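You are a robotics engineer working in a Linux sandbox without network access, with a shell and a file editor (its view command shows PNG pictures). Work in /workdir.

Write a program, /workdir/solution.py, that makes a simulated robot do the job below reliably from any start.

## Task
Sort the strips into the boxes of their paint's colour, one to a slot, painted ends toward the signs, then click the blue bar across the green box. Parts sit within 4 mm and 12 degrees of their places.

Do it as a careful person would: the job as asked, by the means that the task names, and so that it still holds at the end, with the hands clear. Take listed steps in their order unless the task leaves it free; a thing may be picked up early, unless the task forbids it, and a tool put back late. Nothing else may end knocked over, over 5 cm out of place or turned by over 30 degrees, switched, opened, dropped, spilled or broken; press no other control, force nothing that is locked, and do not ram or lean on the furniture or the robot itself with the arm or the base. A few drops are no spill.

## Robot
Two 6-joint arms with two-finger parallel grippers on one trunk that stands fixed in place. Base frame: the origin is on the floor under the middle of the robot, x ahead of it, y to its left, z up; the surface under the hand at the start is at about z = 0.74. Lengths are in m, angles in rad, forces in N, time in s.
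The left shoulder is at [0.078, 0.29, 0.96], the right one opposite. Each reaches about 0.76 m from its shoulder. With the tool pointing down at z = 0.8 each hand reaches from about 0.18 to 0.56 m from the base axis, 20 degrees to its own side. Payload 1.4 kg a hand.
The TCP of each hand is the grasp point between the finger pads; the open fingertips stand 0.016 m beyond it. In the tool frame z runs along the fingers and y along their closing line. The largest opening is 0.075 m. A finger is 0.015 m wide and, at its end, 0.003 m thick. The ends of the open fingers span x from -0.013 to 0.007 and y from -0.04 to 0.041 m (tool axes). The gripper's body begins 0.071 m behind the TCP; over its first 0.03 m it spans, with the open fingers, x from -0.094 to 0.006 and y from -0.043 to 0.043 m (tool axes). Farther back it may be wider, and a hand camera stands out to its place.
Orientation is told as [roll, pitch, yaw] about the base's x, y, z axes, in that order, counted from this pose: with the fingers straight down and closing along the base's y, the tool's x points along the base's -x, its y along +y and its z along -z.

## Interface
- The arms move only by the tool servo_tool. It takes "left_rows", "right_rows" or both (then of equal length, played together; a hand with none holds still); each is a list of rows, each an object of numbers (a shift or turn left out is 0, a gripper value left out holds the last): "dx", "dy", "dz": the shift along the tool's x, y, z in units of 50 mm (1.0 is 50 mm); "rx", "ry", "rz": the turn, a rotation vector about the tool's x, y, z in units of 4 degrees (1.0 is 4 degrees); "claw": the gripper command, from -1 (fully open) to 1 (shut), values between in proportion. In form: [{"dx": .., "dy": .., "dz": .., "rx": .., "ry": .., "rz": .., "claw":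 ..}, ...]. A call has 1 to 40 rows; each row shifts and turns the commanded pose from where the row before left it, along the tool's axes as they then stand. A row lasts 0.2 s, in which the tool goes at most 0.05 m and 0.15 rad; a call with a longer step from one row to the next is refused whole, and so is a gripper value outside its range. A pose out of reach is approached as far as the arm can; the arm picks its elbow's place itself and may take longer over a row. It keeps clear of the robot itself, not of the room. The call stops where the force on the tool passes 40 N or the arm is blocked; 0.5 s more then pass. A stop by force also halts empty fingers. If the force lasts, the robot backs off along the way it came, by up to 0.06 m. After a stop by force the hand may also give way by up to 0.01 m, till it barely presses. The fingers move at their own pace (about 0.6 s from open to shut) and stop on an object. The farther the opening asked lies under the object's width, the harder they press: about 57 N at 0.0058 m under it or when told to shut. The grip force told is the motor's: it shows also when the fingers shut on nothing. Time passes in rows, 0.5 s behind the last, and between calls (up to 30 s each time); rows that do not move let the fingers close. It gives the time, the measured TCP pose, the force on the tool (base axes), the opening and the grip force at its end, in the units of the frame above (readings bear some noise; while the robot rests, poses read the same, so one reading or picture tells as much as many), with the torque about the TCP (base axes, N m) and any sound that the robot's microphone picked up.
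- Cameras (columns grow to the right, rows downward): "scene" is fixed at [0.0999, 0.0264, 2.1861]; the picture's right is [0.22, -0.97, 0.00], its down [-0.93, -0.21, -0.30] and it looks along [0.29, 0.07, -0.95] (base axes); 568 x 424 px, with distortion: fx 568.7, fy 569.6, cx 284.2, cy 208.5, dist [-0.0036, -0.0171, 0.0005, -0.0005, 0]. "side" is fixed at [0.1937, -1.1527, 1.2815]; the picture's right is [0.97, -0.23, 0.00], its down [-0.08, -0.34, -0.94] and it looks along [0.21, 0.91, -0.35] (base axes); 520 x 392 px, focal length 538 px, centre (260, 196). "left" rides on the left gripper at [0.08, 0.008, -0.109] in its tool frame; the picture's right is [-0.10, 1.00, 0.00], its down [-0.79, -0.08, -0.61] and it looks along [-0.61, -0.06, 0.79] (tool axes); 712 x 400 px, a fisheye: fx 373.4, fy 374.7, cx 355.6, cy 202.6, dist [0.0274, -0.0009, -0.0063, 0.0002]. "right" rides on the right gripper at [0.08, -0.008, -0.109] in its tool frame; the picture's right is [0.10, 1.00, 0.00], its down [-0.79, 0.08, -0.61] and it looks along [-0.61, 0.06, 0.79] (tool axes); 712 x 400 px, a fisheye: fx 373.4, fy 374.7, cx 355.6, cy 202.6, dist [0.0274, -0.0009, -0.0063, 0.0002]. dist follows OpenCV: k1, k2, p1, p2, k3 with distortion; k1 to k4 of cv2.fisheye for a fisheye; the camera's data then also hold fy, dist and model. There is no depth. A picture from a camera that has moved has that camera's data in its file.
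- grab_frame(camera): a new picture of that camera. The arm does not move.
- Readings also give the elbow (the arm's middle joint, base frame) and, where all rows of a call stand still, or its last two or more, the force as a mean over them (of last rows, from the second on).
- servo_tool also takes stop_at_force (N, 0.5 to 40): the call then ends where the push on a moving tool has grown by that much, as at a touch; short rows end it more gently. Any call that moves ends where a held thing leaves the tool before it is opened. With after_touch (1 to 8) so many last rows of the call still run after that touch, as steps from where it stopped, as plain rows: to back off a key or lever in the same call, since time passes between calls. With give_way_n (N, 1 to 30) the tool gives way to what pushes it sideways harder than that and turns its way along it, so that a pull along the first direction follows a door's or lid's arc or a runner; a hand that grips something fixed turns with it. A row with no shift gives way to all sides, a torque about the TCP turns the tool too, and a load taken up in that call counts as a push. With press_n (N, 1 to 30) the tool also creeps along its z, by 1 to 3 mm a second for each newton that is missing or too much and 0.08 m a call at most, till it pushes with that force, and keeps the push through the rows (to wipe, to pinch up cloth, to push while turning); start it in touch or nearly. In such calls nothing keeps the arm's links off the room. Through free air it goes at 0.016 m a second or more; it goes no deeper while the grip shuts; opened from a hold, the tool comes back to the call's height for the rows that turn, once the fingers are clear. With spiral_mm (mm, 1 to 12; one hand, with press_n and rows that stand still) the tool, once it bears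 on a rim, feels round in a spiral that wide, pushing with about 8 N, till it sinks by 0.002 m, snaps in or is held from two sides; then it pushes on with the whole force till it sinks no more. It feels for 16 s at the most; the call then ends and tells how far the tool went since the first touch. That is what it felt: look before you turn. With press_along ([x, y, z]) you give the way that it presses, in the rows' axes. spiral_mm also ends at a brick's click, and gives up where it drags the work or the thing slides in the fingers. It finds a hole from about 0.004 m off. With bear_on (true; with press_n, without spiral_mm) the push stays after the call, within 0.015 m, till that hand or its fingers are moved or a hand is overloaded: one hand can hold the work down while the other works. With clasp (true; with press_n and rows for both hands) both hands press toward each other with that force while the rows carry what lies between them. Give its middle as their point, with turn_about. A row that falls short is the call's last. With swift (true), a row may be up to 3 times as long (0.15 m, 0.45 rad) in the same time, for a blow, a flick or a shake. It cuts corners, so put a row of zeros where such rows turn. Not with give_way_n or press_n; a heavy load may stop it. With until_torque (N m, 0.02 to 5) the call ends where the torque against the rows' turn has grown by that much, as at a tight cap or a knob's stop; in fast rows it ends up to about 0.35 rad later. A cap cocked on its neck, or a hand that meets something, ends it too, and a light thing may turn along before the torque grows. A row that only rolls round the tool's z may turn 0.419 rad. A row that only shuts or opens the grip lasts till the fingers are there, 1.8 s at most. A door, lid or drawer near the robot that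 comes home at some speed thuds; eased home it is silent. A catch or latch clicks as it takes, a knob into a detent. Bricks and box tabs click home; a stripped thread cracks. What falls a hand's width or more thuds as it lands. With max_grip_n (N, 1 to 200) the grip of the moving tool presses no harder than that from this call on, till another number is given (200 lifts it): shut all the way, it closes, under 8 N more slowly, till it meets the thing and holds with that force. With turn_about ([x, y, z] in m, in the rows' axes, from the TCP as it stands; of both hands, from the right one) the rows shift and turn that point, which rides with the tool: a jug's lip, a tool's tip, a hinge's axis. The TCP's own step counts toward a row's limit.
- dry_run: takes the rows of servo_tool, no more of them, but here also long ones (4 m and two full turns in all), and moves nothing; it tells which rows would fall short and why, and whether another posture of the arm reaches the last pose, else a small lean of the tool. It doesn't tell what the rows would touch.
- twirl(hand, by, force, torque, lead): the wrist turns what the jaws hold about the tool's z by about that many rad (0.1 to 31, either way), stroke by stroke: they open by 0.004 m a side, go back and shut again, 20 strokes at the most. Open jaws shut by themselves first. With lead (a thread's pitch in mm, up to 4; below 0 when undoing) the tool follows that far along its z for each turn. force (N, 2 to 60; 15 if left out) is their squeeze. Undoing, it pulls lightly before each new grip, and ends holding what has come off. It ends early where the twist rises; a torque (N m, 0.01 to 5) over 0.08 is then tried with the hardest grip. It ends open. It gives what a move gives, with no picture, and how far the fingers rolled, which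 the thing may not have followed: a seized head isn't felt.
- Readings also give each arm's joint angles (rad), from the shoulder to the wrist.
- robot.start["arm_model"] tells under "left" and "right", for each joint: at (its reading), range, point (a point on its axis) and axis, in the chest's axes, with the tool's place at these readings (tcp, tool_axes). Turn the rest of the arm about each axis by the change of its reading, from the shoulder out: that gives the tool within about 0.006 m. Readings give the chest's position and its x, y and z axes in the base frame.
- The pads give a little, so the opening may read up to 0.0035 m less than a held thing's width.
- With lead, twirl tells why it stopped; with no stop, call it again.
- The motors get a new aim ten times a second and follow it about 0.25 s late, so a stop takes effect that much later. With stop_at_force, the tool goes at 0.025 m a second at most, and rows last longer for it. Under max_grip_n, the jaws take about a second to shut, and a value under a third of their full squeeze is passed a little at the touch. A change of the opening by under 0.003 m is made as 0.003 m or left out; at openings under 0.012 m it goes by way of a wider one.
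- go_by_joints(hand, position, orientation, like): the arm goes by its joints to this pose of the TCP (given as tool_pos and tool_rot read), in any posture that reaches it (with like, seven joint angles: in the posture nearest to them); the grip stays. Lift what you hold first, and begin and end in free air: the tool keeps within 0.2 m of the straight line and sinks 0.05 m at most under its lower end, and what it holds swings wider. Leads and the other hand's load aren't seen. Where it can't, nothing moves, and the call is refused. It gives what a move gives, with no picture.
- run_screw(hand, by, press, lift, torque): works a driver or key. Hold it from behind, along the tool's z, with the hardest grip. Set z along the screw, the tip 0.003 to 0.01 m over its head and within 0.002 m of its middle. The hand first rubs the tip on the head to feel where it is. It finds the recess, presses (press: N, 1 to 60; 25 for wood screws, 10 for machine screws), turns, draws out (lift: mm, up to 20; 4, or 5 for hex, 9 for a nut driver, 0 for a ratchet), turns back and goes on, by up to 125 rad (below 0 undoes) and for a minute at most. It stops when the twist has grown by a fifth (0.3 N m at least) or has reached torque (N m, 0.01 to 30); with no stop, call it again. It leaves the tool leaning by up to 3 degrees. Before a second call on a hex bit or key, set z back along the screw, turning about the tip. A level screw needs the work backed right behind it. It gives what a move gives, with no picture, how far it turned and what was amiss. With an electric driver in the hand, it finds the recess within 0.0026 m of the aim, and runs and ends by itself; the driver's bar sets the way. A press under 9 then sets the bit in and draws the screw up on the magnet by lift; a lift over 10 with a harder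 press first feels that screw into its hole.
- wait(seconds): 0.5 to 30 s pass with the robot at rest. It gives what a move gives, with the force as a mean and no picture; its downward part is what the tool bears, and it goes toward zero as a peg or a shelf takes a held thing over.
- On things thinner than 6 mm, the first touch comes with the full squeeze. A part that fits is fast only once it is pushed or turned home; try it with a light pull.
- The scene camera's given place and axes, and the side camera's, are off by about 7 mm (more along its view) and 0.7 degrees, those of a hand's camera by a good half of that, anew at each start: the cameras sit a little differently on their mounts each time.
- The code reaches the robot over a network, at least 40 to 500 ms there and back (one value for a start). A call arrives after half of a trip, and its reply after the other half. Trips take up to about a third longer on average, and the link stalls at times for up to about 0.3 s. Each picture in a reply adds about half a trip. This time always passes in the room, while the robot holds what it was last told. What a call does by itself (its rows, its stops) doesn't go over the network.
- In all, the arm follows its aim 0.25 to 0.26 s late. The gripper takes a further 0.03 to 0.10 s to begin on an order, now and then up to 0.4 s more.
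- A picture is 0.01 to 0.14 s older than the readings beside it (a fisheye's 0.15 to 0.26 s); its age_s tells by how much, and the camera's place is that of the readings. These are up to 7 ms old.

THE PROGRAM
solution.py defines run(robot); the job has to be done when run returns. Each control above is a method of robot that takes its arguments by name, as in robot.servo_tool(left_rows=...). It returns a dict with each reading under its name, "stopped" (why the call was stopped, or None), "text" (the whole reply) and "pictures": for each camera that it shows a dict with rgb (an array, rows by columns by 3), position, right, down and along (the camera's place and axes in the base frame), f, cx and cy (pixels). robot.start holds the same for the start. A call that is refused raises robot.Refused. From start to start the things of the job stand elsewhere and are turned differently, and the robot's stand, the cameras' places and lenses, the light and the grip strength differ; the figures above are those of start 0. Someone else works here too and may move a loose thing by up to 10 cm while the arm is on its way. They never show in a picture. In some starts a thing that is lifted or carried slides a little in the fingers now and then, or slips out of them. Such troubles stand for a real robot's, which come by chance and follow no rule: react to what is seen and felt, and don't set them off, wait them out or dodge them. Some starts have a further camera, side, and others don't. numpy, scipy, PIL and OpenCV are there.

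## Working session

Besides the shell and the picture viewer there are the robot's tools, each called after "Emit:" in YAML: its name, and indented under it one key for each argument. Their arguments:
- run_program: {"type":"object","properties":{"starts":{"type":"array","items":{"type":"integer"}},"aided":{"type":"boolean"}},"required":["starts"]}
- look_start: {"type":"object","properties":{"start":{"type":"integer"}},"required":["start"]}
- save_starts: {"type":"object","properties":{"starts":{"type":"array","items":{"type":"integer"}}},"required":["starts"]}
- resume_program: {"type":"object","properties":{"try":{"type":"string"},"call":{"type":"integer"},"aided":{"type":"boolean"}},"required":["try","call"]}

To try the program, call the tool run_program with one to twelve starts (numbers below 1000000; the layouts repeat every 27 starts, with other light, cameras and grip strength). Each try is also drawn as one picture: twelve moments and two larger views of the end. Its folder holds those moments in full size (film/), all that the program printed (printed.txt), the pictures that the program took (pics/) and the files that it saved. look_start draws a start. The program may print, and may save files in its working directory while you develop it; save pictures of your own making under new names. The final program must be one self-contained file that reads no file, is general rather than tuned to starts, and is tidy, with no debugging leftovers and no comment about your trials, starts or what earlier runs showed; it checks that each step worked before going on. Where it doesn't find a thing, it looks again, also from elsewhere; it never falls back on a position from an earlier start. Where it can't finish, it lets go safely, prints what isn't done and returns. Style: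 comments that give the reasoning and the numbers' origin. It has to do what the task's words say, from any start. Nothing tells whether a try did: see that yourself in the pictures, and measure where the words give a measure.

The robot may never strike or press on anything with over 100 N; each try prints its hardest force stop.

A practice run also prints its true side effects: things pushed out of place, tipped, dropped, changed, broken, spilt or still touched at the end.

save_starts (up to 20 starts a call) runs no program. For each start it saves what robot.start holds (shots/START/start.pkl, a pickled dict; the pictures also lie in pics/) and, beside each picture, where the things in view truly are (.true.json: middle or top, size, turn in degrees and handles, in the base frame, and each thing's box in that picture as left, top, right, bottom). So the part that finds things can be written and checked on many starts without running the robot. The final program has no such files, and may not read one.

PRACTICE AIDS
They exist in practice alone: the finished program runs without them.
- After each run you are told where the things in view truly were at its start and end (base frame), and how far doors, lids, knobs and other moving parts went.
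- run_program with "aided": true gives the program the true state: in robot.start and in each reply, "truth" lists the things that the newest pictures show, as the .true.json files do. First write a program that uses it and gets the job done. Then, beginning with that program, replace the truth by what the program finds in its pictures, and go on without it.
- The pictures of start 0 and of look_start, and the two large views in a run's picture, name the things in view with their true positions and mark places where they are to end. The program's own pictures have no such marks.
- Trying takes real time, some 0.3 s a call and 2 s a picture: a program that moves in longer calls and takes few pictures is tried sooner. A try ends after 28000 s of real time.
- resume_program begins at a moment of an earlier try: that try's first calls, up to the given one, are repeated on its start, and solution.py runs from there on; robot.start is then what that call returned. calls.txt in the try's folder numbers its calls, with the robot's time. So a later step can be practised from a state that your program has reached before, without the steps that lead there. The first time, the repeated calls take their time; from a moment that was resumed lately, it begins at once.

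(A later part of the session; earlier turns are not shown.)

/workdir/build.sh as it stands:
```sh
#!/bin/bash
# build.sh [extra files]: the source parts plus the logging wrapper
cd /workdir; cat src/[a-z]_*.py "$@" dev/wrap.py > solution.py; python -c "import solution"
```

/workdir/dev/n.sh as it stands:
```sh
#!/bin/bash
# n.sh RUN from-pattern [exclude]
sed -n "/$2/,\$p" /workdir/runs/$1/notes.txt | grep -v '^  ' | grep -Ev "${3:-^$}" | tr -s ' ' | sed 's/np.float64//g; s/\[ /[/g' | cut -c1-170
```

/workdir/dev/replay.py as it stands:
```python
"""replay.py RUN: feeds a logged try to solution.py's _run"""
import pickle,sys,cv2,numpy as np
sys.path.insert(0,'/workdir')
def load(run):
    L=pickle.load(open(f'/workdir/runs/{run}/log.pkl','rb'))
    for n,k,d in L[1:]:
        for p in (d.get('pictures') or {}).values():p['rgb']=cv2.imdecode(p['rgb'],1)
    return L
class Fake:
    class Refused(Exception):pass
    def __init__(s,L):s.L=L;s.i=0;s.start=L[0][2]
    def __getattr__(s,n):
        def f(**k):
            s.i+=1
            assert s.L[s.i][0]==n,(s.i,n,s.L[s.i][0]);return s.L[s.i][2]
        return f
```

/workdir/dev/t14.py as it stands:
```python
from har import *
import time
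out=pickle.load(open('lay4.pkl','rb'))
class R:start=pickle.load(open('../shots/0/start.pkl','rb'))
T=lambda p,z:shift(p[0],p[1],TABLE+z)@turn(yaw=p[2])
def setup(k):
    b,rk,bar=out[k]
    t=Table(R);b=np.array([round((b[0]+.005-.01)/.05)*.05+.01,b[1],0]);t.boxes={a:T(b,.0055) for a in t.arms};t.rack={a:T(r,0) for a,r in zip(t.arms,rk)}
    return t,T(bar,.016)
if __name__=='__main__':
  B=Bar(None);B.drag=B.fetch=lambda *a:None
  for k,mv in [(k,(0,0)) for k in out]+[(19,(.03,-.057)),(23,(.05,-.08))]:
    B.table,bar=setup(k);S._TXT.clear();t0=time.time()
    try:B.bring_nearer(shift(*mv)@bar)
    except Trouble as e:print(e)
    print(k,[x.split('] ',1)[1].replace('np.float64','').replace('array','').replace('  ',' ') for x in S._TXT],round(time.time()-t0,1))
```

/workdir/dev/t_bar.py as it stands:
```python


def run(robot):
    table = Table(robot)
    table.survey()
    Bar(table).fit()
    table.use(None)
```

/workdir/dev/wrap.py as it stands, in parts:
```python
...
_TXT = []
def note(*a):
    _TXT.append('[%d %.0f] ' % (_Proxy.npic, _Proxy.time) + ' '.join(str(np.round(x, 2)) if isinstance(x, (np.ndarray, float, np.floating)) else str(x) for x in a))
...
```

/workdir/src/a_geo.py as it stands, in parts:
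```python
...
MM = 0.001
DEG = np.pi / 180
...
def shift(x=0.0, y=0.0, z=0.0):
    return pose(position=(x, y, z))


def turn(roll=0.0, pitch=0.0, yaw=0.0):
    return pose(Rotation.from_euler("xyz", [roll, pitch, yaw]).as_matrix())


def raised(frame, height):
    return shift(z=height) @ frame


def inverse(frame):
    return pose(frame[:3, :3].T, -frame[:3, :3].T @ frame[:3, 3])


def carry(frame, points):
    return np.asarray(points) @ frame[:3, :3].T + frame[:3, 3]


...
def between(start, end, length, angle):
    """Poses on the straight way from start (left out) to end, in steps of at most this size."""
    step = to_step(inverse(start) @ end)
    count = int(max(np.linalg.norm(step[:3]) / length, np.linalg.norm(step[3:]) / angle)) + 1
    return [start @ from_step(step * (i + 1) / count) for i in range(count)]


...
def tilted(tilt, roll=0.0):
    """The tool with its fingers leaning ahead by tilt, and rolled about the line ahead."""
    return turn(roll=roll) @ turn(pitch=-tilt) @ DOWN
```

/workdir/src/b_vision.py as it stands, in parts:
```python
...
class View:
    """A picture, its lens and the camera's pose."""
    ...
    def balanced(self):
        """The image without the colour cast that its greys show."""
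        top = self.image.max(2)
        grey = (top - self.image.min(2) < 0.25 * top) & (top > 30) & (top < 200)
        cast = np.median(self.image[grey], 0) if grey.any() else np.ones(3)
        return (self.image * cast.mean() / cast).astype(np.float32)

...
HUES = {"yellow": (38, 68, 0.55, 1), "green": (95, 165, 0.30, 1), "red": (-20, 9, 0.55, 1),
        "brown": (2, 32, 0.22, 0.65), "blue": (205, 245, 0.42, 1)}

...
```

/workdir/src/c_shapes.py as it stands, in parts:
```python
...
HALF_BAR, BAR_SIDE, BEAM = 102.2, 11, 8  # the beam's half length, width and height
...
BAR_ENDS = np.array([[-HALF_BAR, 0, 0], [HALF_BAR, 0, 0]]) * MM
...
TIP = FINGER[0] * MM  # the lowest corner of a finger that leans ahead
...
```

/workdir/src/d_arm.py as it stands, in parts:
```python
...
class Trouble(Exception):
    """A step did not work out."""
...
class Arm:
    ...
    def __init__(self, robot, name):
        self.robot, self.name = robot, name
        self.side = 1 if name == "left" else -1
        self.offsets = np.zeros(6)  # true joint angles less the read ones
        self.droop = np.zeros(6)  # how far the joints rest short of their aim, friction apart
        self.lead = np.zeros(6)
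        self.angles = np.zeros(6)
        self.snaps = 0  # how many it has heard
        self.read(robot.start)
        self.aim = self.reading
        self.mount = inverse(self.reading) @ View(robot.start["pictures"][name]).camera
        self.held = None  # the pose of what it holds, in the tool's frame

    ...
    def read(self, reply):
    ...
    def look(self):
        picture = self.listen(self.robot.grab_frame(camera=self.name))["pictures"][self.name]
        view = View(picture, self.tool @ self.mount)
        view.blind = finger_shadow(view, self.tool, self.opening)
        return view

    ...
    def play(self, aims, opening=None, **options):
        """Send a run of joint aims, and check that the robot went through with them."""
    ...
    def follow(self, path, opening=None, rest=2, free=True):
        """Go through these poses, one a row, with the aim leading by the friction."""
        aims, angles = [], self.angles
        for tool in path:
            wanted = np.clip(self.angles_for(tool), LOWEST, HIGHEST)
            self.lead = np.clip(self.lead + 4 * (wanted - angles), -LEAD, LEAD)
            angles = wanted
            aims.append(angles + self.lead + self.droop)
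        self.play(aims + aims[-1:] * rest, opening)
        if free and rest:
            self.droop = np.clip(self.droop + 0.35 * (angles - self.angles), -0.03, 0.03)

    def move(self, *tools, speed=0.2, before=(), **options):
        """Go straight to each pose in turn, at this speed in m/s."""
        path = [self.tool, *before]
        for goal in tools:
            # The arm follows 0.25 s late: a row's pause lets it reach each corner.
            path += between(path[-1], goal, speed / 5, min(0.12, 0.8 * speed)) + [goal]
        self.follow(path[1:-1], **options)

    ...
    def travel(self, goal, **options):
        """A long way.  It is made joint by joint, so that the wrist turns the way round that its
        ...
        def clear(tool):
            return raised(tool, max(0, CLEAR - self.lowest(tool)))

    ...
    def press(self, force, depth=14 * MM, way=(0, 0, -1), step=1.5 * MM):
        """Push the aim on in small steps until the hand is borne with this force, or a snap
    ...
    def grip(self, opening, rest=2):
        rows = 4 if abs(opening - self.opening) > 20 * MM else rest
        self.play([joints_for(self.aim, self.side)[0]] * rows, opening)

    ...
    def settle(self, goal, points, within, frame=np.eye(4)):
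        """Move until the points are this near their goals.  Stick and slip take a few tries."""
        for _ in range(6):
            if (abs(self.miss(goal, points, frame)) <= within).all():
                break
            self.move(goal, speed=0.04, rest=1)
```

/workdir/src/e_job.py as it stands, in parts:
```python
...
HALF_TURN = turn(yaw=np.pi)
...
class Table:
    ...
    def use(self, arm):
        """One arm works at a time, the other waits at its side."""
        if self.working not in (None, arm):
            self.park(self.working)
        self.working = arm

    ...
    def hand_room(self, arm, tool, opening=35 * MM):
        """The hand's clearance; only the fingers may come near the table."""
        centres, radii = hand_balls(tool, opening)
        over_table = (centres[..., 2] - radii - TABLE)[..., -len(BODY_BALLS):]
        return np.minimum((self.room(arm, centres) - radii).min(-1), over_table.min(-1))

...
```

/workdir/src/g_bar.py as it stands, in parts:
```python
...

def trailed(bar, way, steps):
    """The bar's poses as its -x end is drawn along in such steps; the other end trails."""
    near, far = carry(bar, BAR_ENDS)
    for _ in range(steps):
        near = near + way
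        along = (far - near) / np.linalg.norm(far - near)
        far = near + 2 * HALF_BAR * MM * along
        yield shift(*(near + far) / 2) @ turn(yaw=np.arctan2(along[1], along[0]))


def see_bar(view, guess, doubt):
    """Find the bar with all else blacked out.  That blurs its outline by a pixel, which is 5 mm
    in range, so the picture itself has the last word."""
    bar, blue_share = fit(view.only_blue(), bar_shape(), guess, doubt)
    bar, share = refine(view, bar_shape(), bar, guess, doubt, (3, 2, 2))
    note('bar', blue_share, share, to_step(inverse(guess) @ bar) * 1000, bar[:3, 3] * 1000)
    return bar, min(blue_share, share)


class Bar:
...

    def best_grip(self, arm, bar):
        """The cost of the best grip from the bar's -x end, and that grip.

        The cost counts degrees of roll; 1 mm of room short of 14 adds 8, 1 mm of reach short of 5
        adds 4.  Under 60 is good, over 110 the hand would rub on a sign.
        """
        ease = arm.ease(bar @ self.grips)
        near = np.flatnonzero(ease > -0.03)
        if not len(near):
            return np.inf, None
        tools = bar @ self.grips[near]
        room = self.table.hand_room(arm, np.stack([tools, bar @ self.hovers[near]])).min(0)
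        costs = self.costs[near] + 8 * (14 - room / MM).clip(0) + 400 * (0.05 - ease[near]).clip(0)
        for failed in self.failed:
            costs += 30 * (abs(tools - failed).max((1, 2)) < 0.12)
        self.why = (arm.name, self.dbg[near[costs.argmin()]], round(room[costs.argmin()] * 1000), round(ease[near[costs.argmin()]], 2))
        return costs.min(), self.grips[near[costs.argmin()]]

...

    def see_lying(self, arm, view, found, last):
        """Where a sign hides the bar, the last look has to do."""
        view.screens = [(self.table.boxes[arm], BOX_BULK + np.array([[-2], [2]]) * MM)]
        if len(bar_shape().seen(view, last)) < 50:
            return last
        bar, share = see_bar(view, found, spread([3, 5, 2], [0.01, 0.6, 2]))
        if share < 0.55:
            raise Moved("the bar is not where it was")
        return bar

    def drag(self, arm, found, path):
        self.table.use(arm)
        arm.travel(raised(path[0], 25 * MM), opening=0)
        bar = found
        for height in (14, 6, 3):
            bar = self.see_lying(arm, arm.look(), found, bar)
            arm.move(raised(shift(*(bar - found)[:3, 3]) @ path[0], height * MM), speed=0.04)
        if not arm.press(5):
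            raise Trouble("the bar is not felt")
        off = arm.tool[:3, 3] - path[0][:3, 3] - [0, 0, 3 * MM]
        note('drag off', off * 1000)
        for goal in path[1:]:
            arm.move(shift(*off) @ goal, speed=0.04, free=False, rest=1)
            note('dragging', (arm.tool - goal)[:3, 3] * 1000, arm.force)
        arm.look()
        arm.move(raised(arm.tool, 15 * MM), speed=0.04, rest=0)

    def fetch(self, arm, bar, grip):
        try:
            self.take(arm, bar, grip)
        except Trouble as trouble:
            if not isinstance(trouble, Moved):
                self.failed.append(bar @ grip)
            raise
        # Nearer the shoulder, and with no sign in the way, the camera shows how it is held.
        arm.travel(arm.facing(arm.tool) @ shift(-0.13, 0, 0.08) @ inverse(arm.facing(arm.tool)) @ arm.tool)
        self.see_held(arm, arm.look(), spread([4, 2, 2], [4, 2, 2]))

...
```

```bash
cd /workdir; dev/n.sh 016_start19 'place plan' '\] (boxes|flat|TEXT|scene|spot)' | head -120
```

```text
[16 85] place plan left 40 36 0 0.28
[17 90] bar 0.78 0.93 [0.58 0.43 0. 0. -0. 3.06] [662.49 29.51 756. ]
[17 90] plan 193.96 ('left', array([88, 39, 12]), -6, (0.04))
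[17 90] drag plan 23.75 ('left', 0, 160, 0, 17, ('left', array([30, 20, 12]), 30, (0.08)), array([0.45, -0.48, -0.75]))
[20 110] press 0.54 [648.67 125.5 777.91] [-3.6 1.1 3.9]
[20 112] press -1.92 [649.29 125.55 778.87] [-3.3 0.9 1.1]
[20 113] press -3.41 [649.29 125.55 778.87] [2.6 -1.2 2.1]
[20 114] press -4.9 [650.45 125.38 778.85] [-6.9 1.5 3.2]
[20 116] press -4.12 [649.36 124.81 776.58] [1.9 1.6 6.8]
[20 116] drag off [1.77 -1.69 -4.71]
[20 118] dragging [3.7 -5.52 0.49] [1.9 -1.2 0.3]
[20 120] dragging [2.75 -6.31 0.51] [5.9 -1.4 0.3]
[20 122] dragging [3.26 -5.62 -0.26] [-0.3 -1.3 1.6]
[20 124] dragging [4.76 -4.66 -0.03] [5.2 -0.8 1. ]
[20 125] dragging [3.37 -5.58 0.55] [1.5 -1.4 0.4]
[20 127] dragging [4.92 -2.69 0.28] [-5.1 -0.5 1.4]
[20 129] dragging [1.15 -0.94 -6.07] [-5.1 -0.7 0.7]
[20 131] dragging [5.02 -1.23 -1.44] [-6. -1.4 0.7]
[22 139] bar 0.72 0.89 [-1.18 -0.2 -0. -0. 0. -0.37] [651.36 126.86 756. ]
[22 139] plan 22.75 ('left', array([70, 26, 12]), 23, (0.06))
[23 147] bar 0.91 1.0 [-6.61 1.15 -0.05 0. -7.79 0.57] [651.58 133.56 755.95]
[23 147] at 20.0 [5.09 1.25 1.53 5.21 1.33 1.28]
[24 150] bar 0.96 0.95 [-5.98 0.78 -0.55 0. -9.32 0.98] [651.31 132.89 755.45]
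[24 150] at 0 [1.79 3.2 3.98 1.73 3.13 3.85]
[25 152] bar 0.92 0.91 [-5.44 0.52 -0.95 -0. -10.94 -1.57] [651.12 132.32 755.05]
[25 152] at 0 [1.36 2.05 2.06 1.34 2.01 2.02]
[26 155] bar 0.92 0.91 [-4.74 1.07 -0.62 0. -12.22 -2.2 ] [651.76 131.7 755.38]
[26 155] at 0 [1.59 4.42 3.76 1.52 4.27 3.9 ]
[27 157] bar 0.88 0.95 [-5.55 0.3 -1.38 0. -9.85 0.08] [650.88 132.4 754.62]
[27 157] at 0 [1. 0.93 1.29 0.98 1.05 1.25]
[27 160] shut 22.0 23.3
[28 168] bar 0.92 0.9 [1.46 -1.54 1.4 -74.49 -3. -21.03] [530.75 151.36 860.33]
[28 168] free place [292.04 -179.67] -90.0 0.84
[28 177] press -0.18 [290.33 -111.4 775.68] [-1.2 2.9 -0.4]
[28 179] press -0.68 [290.85 -112.3 774.67] [-1. 3.3 2. ]
[28 180] press -1.75 [291.4 -113.52 774.25] [-0.4 1.4 3.1]
[28 181] press -2.45 [290.96 -113.93 773.44] [0. 3. 3.3]
[28 183] press -3.05 [290.78 -113.61 772.54] [-1.9 4.2 6.4]
[28 184] press -3.79 [291.02 -113.16 771.78] [-3.5 3.2 9.4]
[28 186] press -4.93 [291.2 -113.29 771.43] [-3. 3.6 11.1]
[28 187] stands [5.36 0.09 1.68 2.18 -12.95 -1.29] [-0.5 0.8 -0.3]
[29 198] bar 0.21 0.32 [7.63 -0.98 -0. -0. -0. -4.65] [291.98 -287.37 756. ]
[30 205] bar 0.21 0.39 [5.75 15.55 -0.01 0. 0. 12.94] [828.41 -215.14 755.99]
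[31 211] bar 0.72 1.0 [25.9 0.94 -0.02 -0. -0. 10.18] [293.06 -185.1 755.98]
[32 218] bar 0.3 0.36 [2.63 3.34 2.26 -0. -0.44 -5.89] [296.42 -187.7 758.24]
[32 218] TROUBLE Moved('the bar is not where it was')
[33 226] bar 0.27 0.45 [1.72 -0.03 -0. -0. 0. 0.54] [294.03 -308.28 756. ]
[34 233] bar 0.29 0.37 [6.09 14.8 -0.01 0. 0. 15.03] [829.49 -211.43 755.99]
[35 239] bar 0.6 1.0 [13.78 1.62 0.01 -0. 0.04 10.87] [295.38 -263.22 756.01]
[36 246] bar 1.0 0.85 [3.85 1.92 5.3 -0. -20.56 -4.11] [297.35 -267.05 761.32]
[36 246] at 20.0 [4.11 2.75 7.06 3.52 2.62 7.89]
[37 249] bar 1.0 0.89 [3.46 2.44 5.24 -0. -21.93 -3.18] [297.86 -266.66 761.26]
[37 249] at 20.0 [2.22 1.4 3.55 1.91 1.3 3.98]
[38 251] bar 0.93 0.84 [3.59 1.76 4.89 -0. -20.06 -4.6 ] [297.18 -266.8 760.91]
[38 251] at 0 [0.87 0.25 0.09 0.9 0.25 0.13]
[38 254] shut 21.2 23.6
[39 263] bar 0.97 0.99 [0.11 0.01 0.1 -9.06 1.29 -2.05] [512.25 -55.29 820.48]
[39 263] off [-1.67 -2.29 30.16 -2.14 -2.68 43.99] [-1.3 1.4 1.1]
[40 266] bar 0.97 0.96 [0.12 -0.01 -0.06 -7.05 -0.14 0.19] [513.57 -53.99 810.93]
[40 266] off [-2.44 -1.51 19.25 -3.09 -1.61 35.57] [5.4 -2.1 -1.7]
[41 272] bar 0.85 0.81 [1.11 -0.27 -0.12 -8.61 -11.31 -1.04] [514.79 -61.41 787.82]
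[41 272] off [3.22 0.37 3.67 3.19 1.94 7.2 ] [-4.2 6.4 5.3]
[42 287] bar 0.96 0.97 [0.9 0.42 0.51 3.36 -1.97 -2.98] [514.54 -57.54 783.39]
[42 287] lies [0.91 0.73 0.31 0.9 0.12 0.71]
[42 292] press 2.1 [510.56 -54.41 809.51] [2. -1.2 0.4]
[42 293] press -2.55 [513.08 -56.32 812.16] [-3.3 3.2 0.4]
[42 295] press -2.3 [513.04 -56.47 809.91] [-1.1 1. 0.9]
[42 296] press -3.37 [512.25 -56.68 808.98] [1.7 -1.7 2.2]
[42 298] press -4.27 [512.18 -56.61 807.88] [2.6 -1.1 7.9]
[42 299] press -6.28 [512.23 -56.61 807.89] [-2.3 2. 9.7]
[42 300] press -7.68 [512.59 -56.58 807.29] [0.2 -0.9 12.8]
[42 302] press -9.3 [512.85 -56.29 806.91] [-6. 4.7 12.1]
[42 303] press -9.66 [512.4 -56.3 805.27] [-7. 5. 14.6]
[42 305] press -12.2 [512.71 -56.54 805.81] [-6.1 5.8 17.4]
[42 306] press -14.06 [512.61 -56.47 805.67] [-5.1 5. 18.8]
[42 307] SOUND heard snap
[42 307] press -14.94 [512.16 -56.1 804.55] [-4.7 4.1 21.6]
[43 311] bar 0.95 0.97 [0.76 0.49 -0.83 5.43 -5.18 -2.4 ] [514.01 -57.8 780.66]
[43 311] lies [0.76 0.74 -1.36 0.76 0.24 -0.3 ]
```

```bash
cd /workdir; dev/n.sh 016_start4 'place plan' '\] (boxes|flat|press|TEXT|scene|spot)' | head -120
```

```text
[16 71] place plan left 40 22 0 0.31
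[17 75] bar 0.94 0.9 [0.07 1.44 -0.01 0. 0. -11.39] [673.57 169.82 755.99]
[17 75] plan 133.52 ('left', array([70, 39, 15]), 1, (0.07))
[17 75] drag plan 30.75 ('left', -12, 120, 0, 16, ('left', array([30, 20, 21]), 15, (0.12)), array([0.54, -0.37, -0.75]))
[18 85] bar 0.86 0.91 [-3.04 2.68 0.68 0. -10.85 -9.33] [675.72 173.26 756.67]
[19 86] bar 0.92 0.91 [-0.83 2.04 1.08 0.01 -8.02 -16.95] [675.45 170.97 757.07]
[20 88] bar 0.78 0.79 [-0.34 2.14 1.17 0.01 -4.16 -8.55] [675.63 170.51 757.16]
[20 94] drag off [4.62 -0.01 -2.34]
[20 95] dragging [8.7 -1.02 1.75] [-4.6 -0.5 1.2]
[20 97] dragging [6.5 1.32 -0.64] [-3.6 -0.7 0.8]
[20 98] dragging [5.46 0.69 -0.62] [-5.1 -1.4 0.4]
[20 99] dragging [5.99 1.25 -1.62] [-7.1 -1.7 1. ]
[20 101] dragging [5.59 0.89 -1.48] [-5.8 -0.9 0.8]
[20 102] dragging [5.68 1.01 -1.65] [-6.4 -1.9 0. ]
[22 108] bar 0.87 0.91 [1.33 1.66 -0. 0. 0. 0.06] [676.17 174.09 756. ]
[22 108] plan 110.79 ('left', array([88, 39, 18]), 5, (0.12))
[22 108] drag plan 30.62 ('left', -12, 80, 0, 21, ('left', array([45, 20, 21]), 16, (0.09)), array([0.44, -0.29, -0.85]))
[23 118] bar 0.94 0.94 [-3.67 4.54 -0.41 0. -5.13 0.19] [680.16 178.35 755.59]
[24 119] bar 0.97 0.96 [-1.29 2.95 -0. 0. -2.9 -5. ] [678.91 175.78 755.99]
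[25 121] bar 0.93 0.91 [-0.99 3.79 -0.02 0. -0.71 -2.25] [679.79 175.6 755.97]
[25 123] drag off [5. 0.9 -1.15]
[25 124] dragging [7.02 1.95 1.17] [-6.5 -0.5 1.2]
[25 126] dragging [7.11 2.16 1.2 ] [-1.1 -0.9 0.7]
[25 127] dragging [7.29 1.74 0.9 ] [-5.8 -1.1 0.1]
[25 129] dragging [6.75 2.13 2.01] [-6.4 -1.3 0.6]
[27 135] bar 0.98 0.9 [-1.24 0.99 -0. 0. 0. -6.67] [677.19 174.63 756. ]
[27 135] plan 97.17 ('left', array([88, 39, 18]), 6, (0.09))
[27 135] drag plan 30.62 ('left', -12, 80, 0, 16, ('left', array([45, 20, 21]), 16, (0.07)), array([0.37, -0.24, -0.9 ]))
[28 145] bar 0.92 0.92 [-3.85 4.23 -0.86 -0. -1.82 2.41] [680.87 179.01 755.13]
[29 146] bar 0.91 0.94 [-2.62 2.57 1.61 0. -1.72 -3.1 ] [679.38 177.57 757.6 ]
[30 148] bar 0.92 0.9 [-1.64 2.66 0.64 -0. -2.64 -2.71] [679.61 176.61 756.64]
[30 152] drag off [3.8 2.17 -1.8 ]
[30 153] dragging [6.33 2.18 1.6 ] [-5.8 0. 1.6]
[30 155] dragging [6.11 2.91 0.56] [0.7 0.1 0.8]
[30 156] dragging [6.17 3.32 0.27] [-4.4 0.1 0.6]
[30 157] dragging [6.8 3.41 0.51] [-5.8 -0.5 1. ]
[32 164] bar 0.92 0.89 [0.62 1.97 -0. 0. 0. 8.61] [678.98 182.41 756. ]
[32 164] plan 47.09 ('left', array([88, 39, 18]), 15, (0.02))
[33 171] bar 0.84 0.88 [-1.76 4.67 1.37 0. -5.34 -3.1 ] [683.42 184.69 757.36]
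[33 171] at 20.0 [2.32 6.17 0.59 2.45 6.14 0.75]
[34 172] bar 0.93 1.0 [-0.42 4.42 0.78 0. -7.9 -5.48] [683.32 183.33 756.78]
[34 172] at 20.0 [2.86 3.2 2.12 2.73 3. 1.96]
[35 174] bar 0.9 0.98 [0.4 4.57 0.66 0. -7.15 -6.37] [683.57 182.53 756.65]
[35 174] at 20.0 [1.7 2.02 0.98 1.66 1.91 0.93]
[36 175] bar 0.96 0.97 [-0.16 6.34 0.9 0. -4.31 -7.4 ] [685.26 183.29 756.89]
[36 175] at 0 [1.02 1.08 1.35 0.95 1.06 1.43]
[37 182] bar 0.96 0.98 [0.18 2.31 -5.74 -0.01 -4.92 -7.92] [681.29 182.5 750.25]
[37 184] shut 25.0 58.3
[37 188] STOP stopped in row 5 (left hand): the held thing left the tool; the commanded pose is now the measured one []
[37 188] TROUBLE Dropped('the left hand is empty')
[38 193] bar 0.95 0.89 [0.95 1.03 -0. -0. 0. 10.2 ] [688.82 188.75 756. ]
[38 193] plan 33.33 ('left', array([88, 33, 18]), 16, (0.06))
[39 200] bar 0.94 0.87 [-0.76 4.09 0.87 0. -8.09 -3.57] [692.7 190.25 756.86]
[39 200] at 20.0 [1.72 4.36 0.49 1.87 4.5 0.24]
[40 201] bar 0.78 0.86 [-0.66 3.86 0.63 0.01 -7.25 -4.74] [692.5 190.11 756.63]
[40 201] at 20.0 [0.94 1.75 0.36 0.89 1.72 0.27]
[41 203] bar 0.95 0.94 [-1.35 4.4 1.43 0.01 -2.8 -4.96] [692.9 190.89 757.43]
[41 203] at 0 [0.05 4.37 1.11 0.01 4.03 1.05]
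[42 204] bar 0.91 0.96 [-0.75 5.09 1.24 0. -4.49 -5.24] [693.69 190.42 757.24]
[42 204] at 0 [0.05 1.16 0.98 0.01 1.03 1.03]
[43 213] bar 0.94 0.94 [0.56 6.25 0.16 0. -2.38 -12.93] [695.07 189.35 756.16]
[43 215] shut 24.8 58.3
[44 222] bar 0.91 0.98 [0.06 1.19 -2.91 27.07 66.3 22.62] [569.75 195.36 846.2 ]
[44 222] free place [278.33 -79.18] -90.0 0.62
[44 232] stands [5.07 3.43 1.12 -5.05 -6.59 7. ] [-1.1 1.6 -0.1]
[45 241] bar 0.33 0.31 [1.3 4.89 -0. -0. 0. -169.73] [282.96 -177.56 756. ]
[46 246] bar 0.26 0.29 [-0.11 13.93 -0.01 0. 0. 10.38] [841.19 -125.17 755.99]
[47 251] bar 0.12 0.2 [-1.72 0.5 -0. -0. 0. -2.46] [281.5 -224.72 756. ]
[48 255] bar 0.29 0.3 [7.88 8.34 -0. -0. 0.01 -1.13] [838.84 -142.04 756. ]
[49 260] bar 0.31 0.38 [-0.47 -3.51 -0. -0. 0. 128.44] [282.41 -181.95 756. ]
[50 265] bar 0.13 0.4 [-6.73 -6.42 0. 0. -0. -10.11] [851.82 -27.86 756. ]
[51 270] bar 0.32 0.56 [-13.36 5.08 -0.01 -0. 0. -15.76] [847.58 -22.78 755.99]
[52 274] bar 0.07 0.44 [-10.01 -4.59 -0.01 -0. -0. -121.53] [830.74 -9.01 755.99]
[52 274] TROUBLE Trouble('the bar is not found')
[53 278] bar 0.34 0.37 [2.05 -2.78 0. -0. 0. 161.25] [282.09 -176.47 756. ]
[54 283] bar 0.24 0.39 [9.47 14.07 -0.01 0. 0. -12.94] [839. -128.11 755.99]
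[55 288] bar 0.13 0.2 [-0.41 1.03 -0. -0. 0. -1.44] [280.97 -223.41 756. ]
[56 292] bar 0.25 0.29 [10.14 9.07 -0.01 0. -0. 35.81] [835.43 -139.7 755.99]
[57 297] bar 1.0 1.0 [4.09 -14.1 -0.01 -0. -0. -213.92] [282.94 -84.07 755.99]
[58 304] bar 1.0 0.98 [4.52 1.06 0.09 0. -4.7 -1.91] [283.98 -88.59 756.08]
[58 304] at 20.0 [4.71 1.12 0.91 4.57 0.95 1.25]
[59 305] bar 0.9 0.78 [1.02 0.91 0.39 -0. -13.27 -0.71] [283.84 -85.09 756.39]
[59 305] at 0 [2.65 0.41 1.31 2.83 0.49 1.76]
[59 307] shut 21.4 29.2
[60 314] bar 0.95 0.95 [-0.23 -0.23 -2.53 -6.88 46.09 -5.26] [517.41 44.44 816.05]
[60 314] off [-4.07 -1.18 31.5 -4.16 -1.04 37.52] [0.5 0.4 1.1]
[61 316] bar 0.96 0.9 [0.26 -0.04 -0.36 1.42 2.85 -1.03] [518.45 43.27 811.43]
[61 316] off [-1.5 -1.07 20.83 -2.12 -1.48 36.76] [5. -1.3 -1. ]
[62 321] bar 0.96 0.97 [-0.51 0.07 0.42 -6.68 -0.89 1.33] [519.2 39.91 784.14]
[62 321] off [0.78 -0.75 2.01 0.77 0.58 1.19] [-5.3 2.8 -0.3]
[63 333] bar 0.95 0.96 [0.89 0.23 0.27 5.51 -5.15 -0.61] [518.59 39.7 782.2 ]
[63 333] lies [0.89 0.29 -0.25 0.89 0.16 0.8 ]
[63 346] SOUND heard snap
[64 349] bar 0.95 0.97 [0.86 0.52 -0.85 6.18 -2.64 -0.33] [518.8 39.55 781.26]
[64 349] lies [0.86 0.55 -1.12 0.86 0.49 -0.58]
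```

```bash
cd /workdir; cat dev/show.py; python dev/show.py 016_start19 20,21,29,30,31,32 3 0.75
```

```text
import sys;sys.path+=['/workdir','/workdir/dev']
from replay import *;from tools import sheet
run=sys.argv[1];L=load(run);P=[d for n,k,d in L[1:] if d.get('pictures')]
idx=[int(x) for x in sys.argv[2].split(',')];cols=int(sys.argv[3]) if len(sys.argv)>3 else 3;s=float(sys.argv[4]) if len(sys.argv)>4 else 1
box=[int(x) for x in sys.argv[5].split(',')] if len(sys.argv)>5 else None
ims=[]
for i in idx:
    im=(255*(list(P[i-1]['pictures'].values())[0]['rgb'][...,::-1]/255.)**.75).astype(np.uint8)
    if box:im=im[box[1]:box[3],box[0]:box[2]]
    im=cv2.resize(im,None,fx=s,fy=s,interpolation=cv2.INTER_CUBIC if s>=1 else cv2.INTER_AREA);cv2.putText(im,str(i),(4,20),0,.7,(255,0,255),2);ims.append(im)
sheet(ims,'/workdir/v/a.png',cols,1)
```

View /workdir/v/a.png

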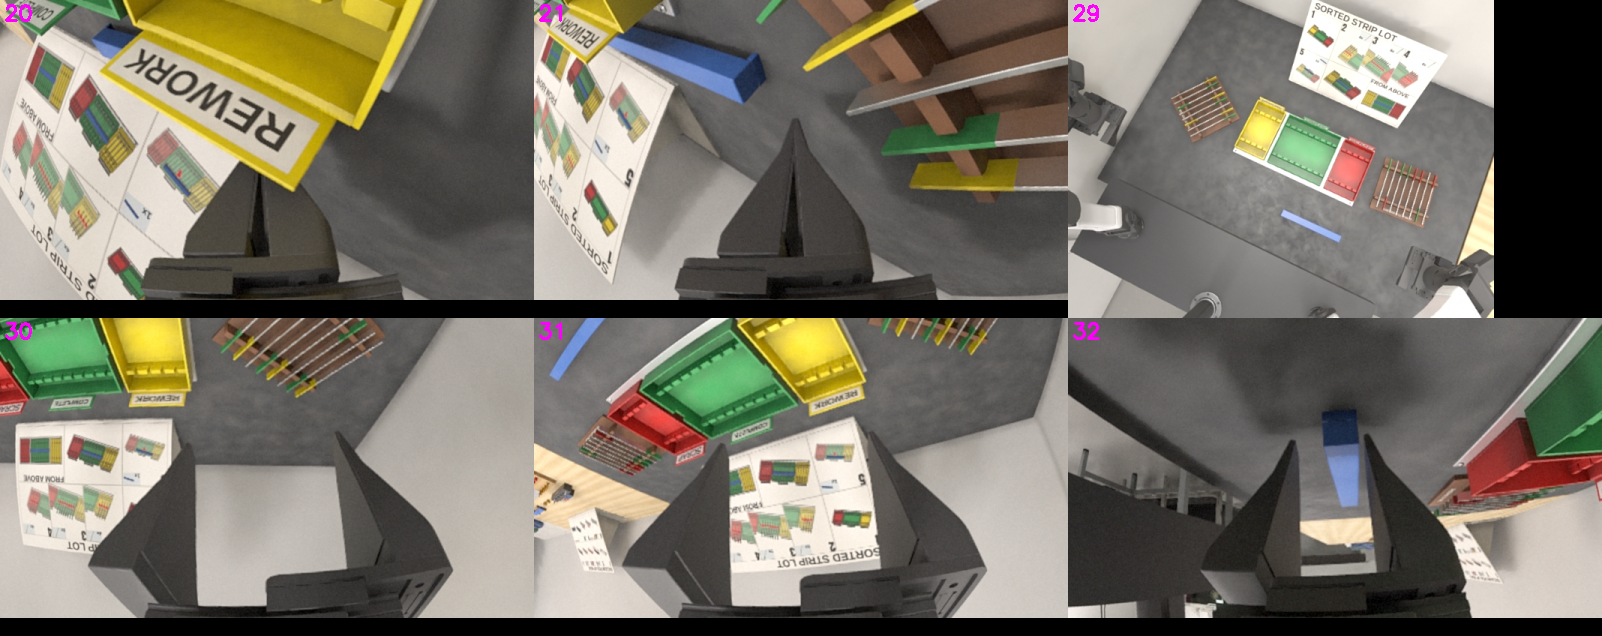

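```bash
cd /workdir/dev; cat > t30.py <<'E'
from har import *
import glob,json
def hsv(view): 
    h,r,l=cv2.split(cv2.cvtColor(view.balanced()/255,cv2.COLOR_RGB2HSV));return h,r,l
for run,i,p in (('016_start19',29,(292,-180,-90)),('016_start4',45,(283,-84,-90))):
    P=[d for n,k,d in load(run)[1:] if d.get('pictures')]
    v=View(P[i-1]['pictures']['scene']);h,r,l=hsv(v)
    m=(h>205)&(h<245)&(r>.15)
    n,lab,st,c=cv2.connectedComponentsWithStats(m.astype(np.uint8))
    for j in np.argsort(-st[1:,4])[:4]+1:print(run,st[j],np.round(np.percentile(r[lab==j],[10,50,90]),2),np.round(np.median(h[lab==j])),np.round(np.median(l[lab==j]),2))
for k in range(27):
    v=View(pickle.load(open(f'../shots/{k}/start.pkl','rb'))['pictures']['scene']);h,r,l=hsv(v)
    m=(h>205)&(h<245)&(r>.15)
    n,lab,st,c=cv2.connectedComponentsWithStats(m.astype(np.uint8))
    print(k,[(int(st[j,4]),round(float(np.median(r[lab==j])),2),round(float(np.median(h[lab==j])))) for j in np.argsort(-st[1:,4])[:4]+1])
E
python t30.py
```

```text
016_start19 [ 283  279   82   45 1061] [0.24 0.37 0.45] 223.0 0.95
016_start19 [359 107  17  13  31] [0.4  0.46 0.48] 209.0 0.45
016_start19 [421 140  10   6  12] [0.35 0.5  0.51] 208.0 0.51
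016_start19 [410 135   8   4   9] [0.48 0.49 0.5 ] 207.0 0.52
016_start4 [259 270  60  67 945] [0.24 0.37 0.43] 223.0 0.73
016_start4 [398 147   9  13  19] [0.43 0.46 0.48] 208.0 0.34
016_start4 [443 196   9   9  10] [0.38 0.49 0.51] 207.0 0.36
016_start4 [367 123   4   5   7] [0.16 0.22 0.24] 214.0 0.31
0 [(851, 0.56, 222), (22, 0.46, 207), (4, 0.17, 214), (2, 0.29, 207)]
1 [(739, 0.56, 222), (7, 0.17, 208), (4, 0.17, 213), (4, 0.42, 206)]
2 [(1074, 0.61, 222), (30, 0.49, 209), (15, 0.53, 207), (10, 0.17, 214)]
3 [(1010, 0.61, 221), (36, 0.48, 211), (31, 0.51, 208), (10, 0.21, 215)]
4 [(903, 0.57, 221), (25, 0.45, 208), (11, 0.2, 212), (9, 0.18, 215)]
5 [(969, 0.61, 221), (9, 0.48, 206), (6, 0.17, 214), (2, 0.43, 206)]
6 [(1303, 0.53, 222), (1, 0.19, 207), (1, 0.18, 205)]
7 [(962, 0.54, 223), (24, 0.15, 217), (18, 0.17, 218), (14, 0.16, 219)]
8 [(130, 0.45, 224), (5, 0.44, 206), (2, 0.53, 207), (2, 0.32, 215)]
9 [(964, 0.61, 221), (23, 0.46, 208), (4, 0.18, 217), (3, 0.17, 213)]
10 [(764, 0.56, 222), (5, 0.45, 207), (2, 0.16, 209), (2, 0.17, 212)]
11 [(1613, 0.52, 222), (1, 0.31, 207), (1, 0.44, 206)]
12 [(879, 0.6, 222), (26, 0.48, 209), (10, 0.52, 207), (8, 0.22, 214)]
13 [(941, 0.61, 223), (1, 0.3, 210), (1, 0.32, 206)]
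14 [(811, 0.61, 224), (5, 0.16, 219)]
15 [(1053, 0.58, 222), (137, 0.39, 223), (24, 0.45, 207), (3, 0.2, 218)]
16 [(1219, 0.53, 222)]
17 [(1451, 0.56, 222), (1, 0.18, 210)]
18 [(694, 0.58, 222), (16, 0.46, 207), (1, 0.34, 211)]
19 [(1023, 0.55, 222), (33, 0.46, 209), (12, 0.49, 207), (10, 0.5, 206)]
20 [(926, 0.59, 223), (13, 0.48, 207), (8, 0.5, 207), (6, 0.17, 217)]
21 [(679, 0.59, 223), (4, 0.16, 218), (2, 0.18, 208), (1, 0.23, 218)]
22 [(925, 0.58, 222), (71, 0.4, 224), (70, 0.4, 224), (24, 0.5, 208)]
23 [(651, 0.58, 222), (5, 0.45, 208), (5, 0.4, 211), (4, 0.47, 206)]
24 [(21, 0.46, 209), (8, 0.5, 207), (2, 0.16, 211), (2, 0.3, 208)]
25 [(741, 0.56, 222), (7, 0.44, 207), (3, 0.35, 207), (1, 0.48, 205)]
26 [(798, 0.6, 222), (37, 0.33, 224), (33, 0.32, 223), (19, 0.45, 209)]
```

```bash
cd /workdir; cp -r src old/src016; python - <<'E'
import re
p='src/g_bar.py';s=open(p).read()
a=s.index('def trailed');b=s.index('def see_bar')
s=s[:a]+s[b:]
a=s.index('    def best_grip');b=s.index('    def see_lying')
s=s[:a]+'''    def best_grip(self, bar):
        """The best way to take the bar up: its cost, the arm, the bar's pose and the grip.

        The cost counts degrees of roll; 1 mm of room short of 14 adds 8, 1 mm of reach short of 5
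        adds 4.  Under 60 is good, over 130 the hand would run into a sign.
        """
        best = (np.inf, None, None, None)
        for arm, facing in product(self.table.arms, (bar, bar @ HALF_TURN)):
            ease = arm.ease(facing @ self.grips)
            near = np.flatnonzero(ease > -0.03)
            tools = facing @ np.stack([self.grips[near], self.hovers[near]])
            room = self.table.hand_room(arm, tools).min(0)
            costs = self.costs[near] + 8 * (14 - room / MM).clip(0) + 400 * (0.05 - ease[near]).clip(0)
            for failed in self.failed:
                costs += 30 * (abs(tools[0] - failed).max((1, 2)) < 0.12)
            if costs.min(initial=np.inf) < best[0]:
                best = (costs.min(), arm, facing, self.grips[near[costs.argmin()]])
                self.why = (arm.name, self.dbg[near[costs.argmin()]], round(room[costs.argmin()] * 1000), round(ease[near[costs.argmin()]], 2))
        return best

    def best_stroke(self, bar, step, count):
        """The arm and the tool's path that draw the bar farthest, up to so many steps.

        A shut fingertip on its top reaches 50 mm farther than a grip, and fits between the signs.
        """
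        leans = np.array([turn(yaw=aside * DEG) @ tilted(lean * DEG) @ turn(yaw=spin * DEG) @ shift(*-TIP)
                          for aside, lean, spin in product((-30, -15, 0, 15, 30), range(8, 66, 3), range(-105, 106, 15))])
        best = (np.inf, None, None)
        for arm, along in product(self.table.arms, np.arange(-80, 81, 20) * MM):
            tools, risks = arm.facing(bar @ shift(along, 0, BEAM * MM)) @ leans, 0
            for done in range(count + 1):
                tools_now = shift(*done * step) @ tools
                ease, room = arm.ease(tools_now), self.table.hand_room(arm, tools_now, 0)
                risks = np.maximum(risks, 4 * (16 - room / MM).clip(0) + 200 * (0.1 - ease).clip(0))
                free = (ease > -0.03) & (room > 4 * MM)
                if not free.any():
                    break
                tools, risks = tools[free], risks[free]
                cost = risks.min() + 12 * (count - done)
                if done >= 2 and cost < best[0]:
                    best = (cost, arm, [shift(*k * step) @ tools[risks.argmin()] for k in (0, done)])
                    self.why_drag = (arm.name, along * 1000, done, count, round(risks.min()), round(room[free][risks.argmin()] * 1000), np.round(best[2][0][:3, 2], 2))
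        return best[1:]

    def bring_nearer(self, bar):
        """Take the bar up if there is a good grip, else drag it toward a place that has one.

        It is 24 mm high and 22 mm wide: drawn over 25 degrees off its length, it might tip over.
        """
        table = self.table
        cost, *grip = self.best_grip(bar)
        note('plan', cost, self.why if cost < 1e9 else None)
        goals = []
        for end, veer in product((0, 180), range(-24, 25, 12)) if cost > 60 else ():
            step = (bar @ turn(yaw=(end + veer) * DEG))[:3, 0] * 20 * MM
            for count in range(2, 17, 2):
                goal = shift(*count * step) @ bar
                if table.room(table.arms[0], carry(goal, np.linspace(*BAR_ENDS, 9))).min() < 15 * MM:
                    break
                goals.append((self.best_grip(goal)[0] + 2 * count + abs(veer) / 4, step, count))
        for goal_cost, step, count in sorted(goals, key=lambda goal: goal[0]):
            if goal_cost < min(cost - 10, 130):
                arm, stroke = self.best_stroke(bar, step, count)
                if arm is not None:
                    note('drag plan', goal_cost, step * 1000, self.why_drag)
                    return self.drag(arm, bar, *stroke)
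        if cost > 130:
            raise Trouble("the bar lies out of reach")
        self.fetch(*grip)

'''+s[b:]
a=s.index('    def drag(');b=s.index('    def fetch')
s=s[:a]+'''    def drag(self, arm, found, start, end):
        self.table.use(arm)
        arm.travel(raised(start, 25 * MM), opening=0)
        bar = found
        for height in (14, 5):
            bar = self.see_lying(arm, arm.look(), found, bar)
            touch = raised(shift(*(bar - found)[:3, 3]) @ start, height * MM)
            arm.move(touch, speed=0.04)
        arm.settle(touch, [TIP], 2.5 * MM)
        if not arm.press(9, 26 * MM):
            raise Trouble("the bar is not felt")
        note('drag off', (arm.tool - start)[:3, 3] * 1000, (arm.goal - start)[:3, 3] * 1000)
        arm.look()
        arm.follow(between(arm.goal, end @ inverse(start) @ arm.goal, 7 * MM, 1), free=False)
        note('dragged', (arm.tool - end)[:3, 3] * 1000, arm.force)
        arm.look()
        arm.move(raised(arm.tool, 15 * MM), speed=0.04, rest=0)

'''+s[b:]
open(p,'w').write(s)
p='src/d_arm.py';s=open(p).read()
s=s.replace('''        self.aim = self.reading
        self.mount''','''        self.aim = self.goal = self.reading  # the last pose as commanded, and as wished
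        self.mount''')
s=s.replace('''        self.play(aims + aims[-1:] * rest, opening)
''','''        self.goal = path[-1]
        self.play(aims + aims[-1:] * rest, opening)
''')
open(p,'w').write(s)
p='src/b_vision.py';s=open(p).read()
s=s.replace('"blue": (205, 245, 0.42, 1)','"blue": (214, 240, 0.2, 1)')
open(p,'w').write(s)
E
./build.sh dev/t_bar.py; cd dev; cat > t14b.py <<'E'
from t14 import *
B=Bar(None)
def drag(arm,found,start,end):
    global bar
    bar=end@inverse(start)@found
def fetch(*a):
    global bar
    bar=None
B.drag=drag;B.fetch=fetch
for k,mv in [(k,(0,0)) for k in (1,4,10,18,19)]+[(19,(.03,-.057)),(23,(.05,-.08))]:
    B.table,bar=setup(k);bar=shift(*mv)@bar;print('--',k)
    for i in range(7):
        S._TXT.clear();t0=time.time()
        try:B.bring_nearer(bar)
        except Trouble as e:print(e);bar=None
        print([x.split('] ',1)[1].replace('np.float64','').replace('array','').replace('  ',' ') for x in S._TXT],round(time.time()-t0,1))
        if bar is None:break
E
python t14b.py
```

```text
-- 1
["plan 101.21 ('left', ([ 70, 26, -42]), 8, (0.04))"] 0.2
-- 4
["plan 105.33 ('left', ([80, 33, 12]), 5, (0.04))", "drag plan 34.08 [ 0.64 19.99 0. ] ('left', (-80.0), 2, 2, 0, 17, ([ 0.53, -0.6 , -0.6 ]))"] 3.8
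["plan 27.08 ('left', ([70, 30, 15]), 14, (0.09))"] 0.0
-- 10
["plan 212.44 ('right', ([ 60, 20, -36]), -7, (0.05))", "drag plan 57.08 [ 0.17 -20.   0. ] ('right', (-40.0), 2, 10, 47, 4, ([ 0.72, -0.12, -0.68]))"] 2.1
["plan 208.24 ('right', ([ 30, 20, -36]), -7, (0.08))", "drag plan 53.08 [ 0.17 -20.  -0. ] ('right', (-80.0), 8, 8, 62, 29, ([ 0.64, 0.16, -0.75]))"] 2.1
["plan 37.08 ('right', ([ 30, 30, -30]), 15, (0.11))"] 0.0
-- 18
["plan 62.37 ('left', ([ 88, 30, -36]), 12, (0.05))"] 0.1
-- 19
["plan 180.2 ('left', ([30, 12, 33]), -3, (0.05))", "drag plan 29.96 [-3.47 19.7  0. ] ('left', (80.0), 6, 6, 9, 34, ([ 0.44, -0.48, -0.75]))"] 3.1
["plan 17.96 ('left', ([45, 30, 9]), 17, (0.08))"] 0.1
-- 19
["plan 67.69 ('right', ([ 88, 36, -36]), 13, (0.03))", "drag plan 40.5 [-3.47 19.7  0. ] ('left', (80.0), 8, 8, 16, 20, ([ 0.59, -0.43, -0.68]))"] 2.9
["plan 24.5 ('left', ([60, 26, 15]), 14, (0.08))"] 0.0
-- 23
['plan inf None', "drag plan 73.07 [-3.92 19.61 0. ] ('left', (80.0), 2, 12, 63, 8, ([ 0.87, -0.17, -0.47]))"] 3.9
['plan inf None', "drag plan 66.08 [-7.91 18.37 0. ] ('left', (80.0), 6, 6, 31, 12, ([ 0.79, 0.09, -0.6 ]))"] 1.5
["plan 48.08 ('left', ([ 30,  4, -39]), 15, (0.05))"] 0.0
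```

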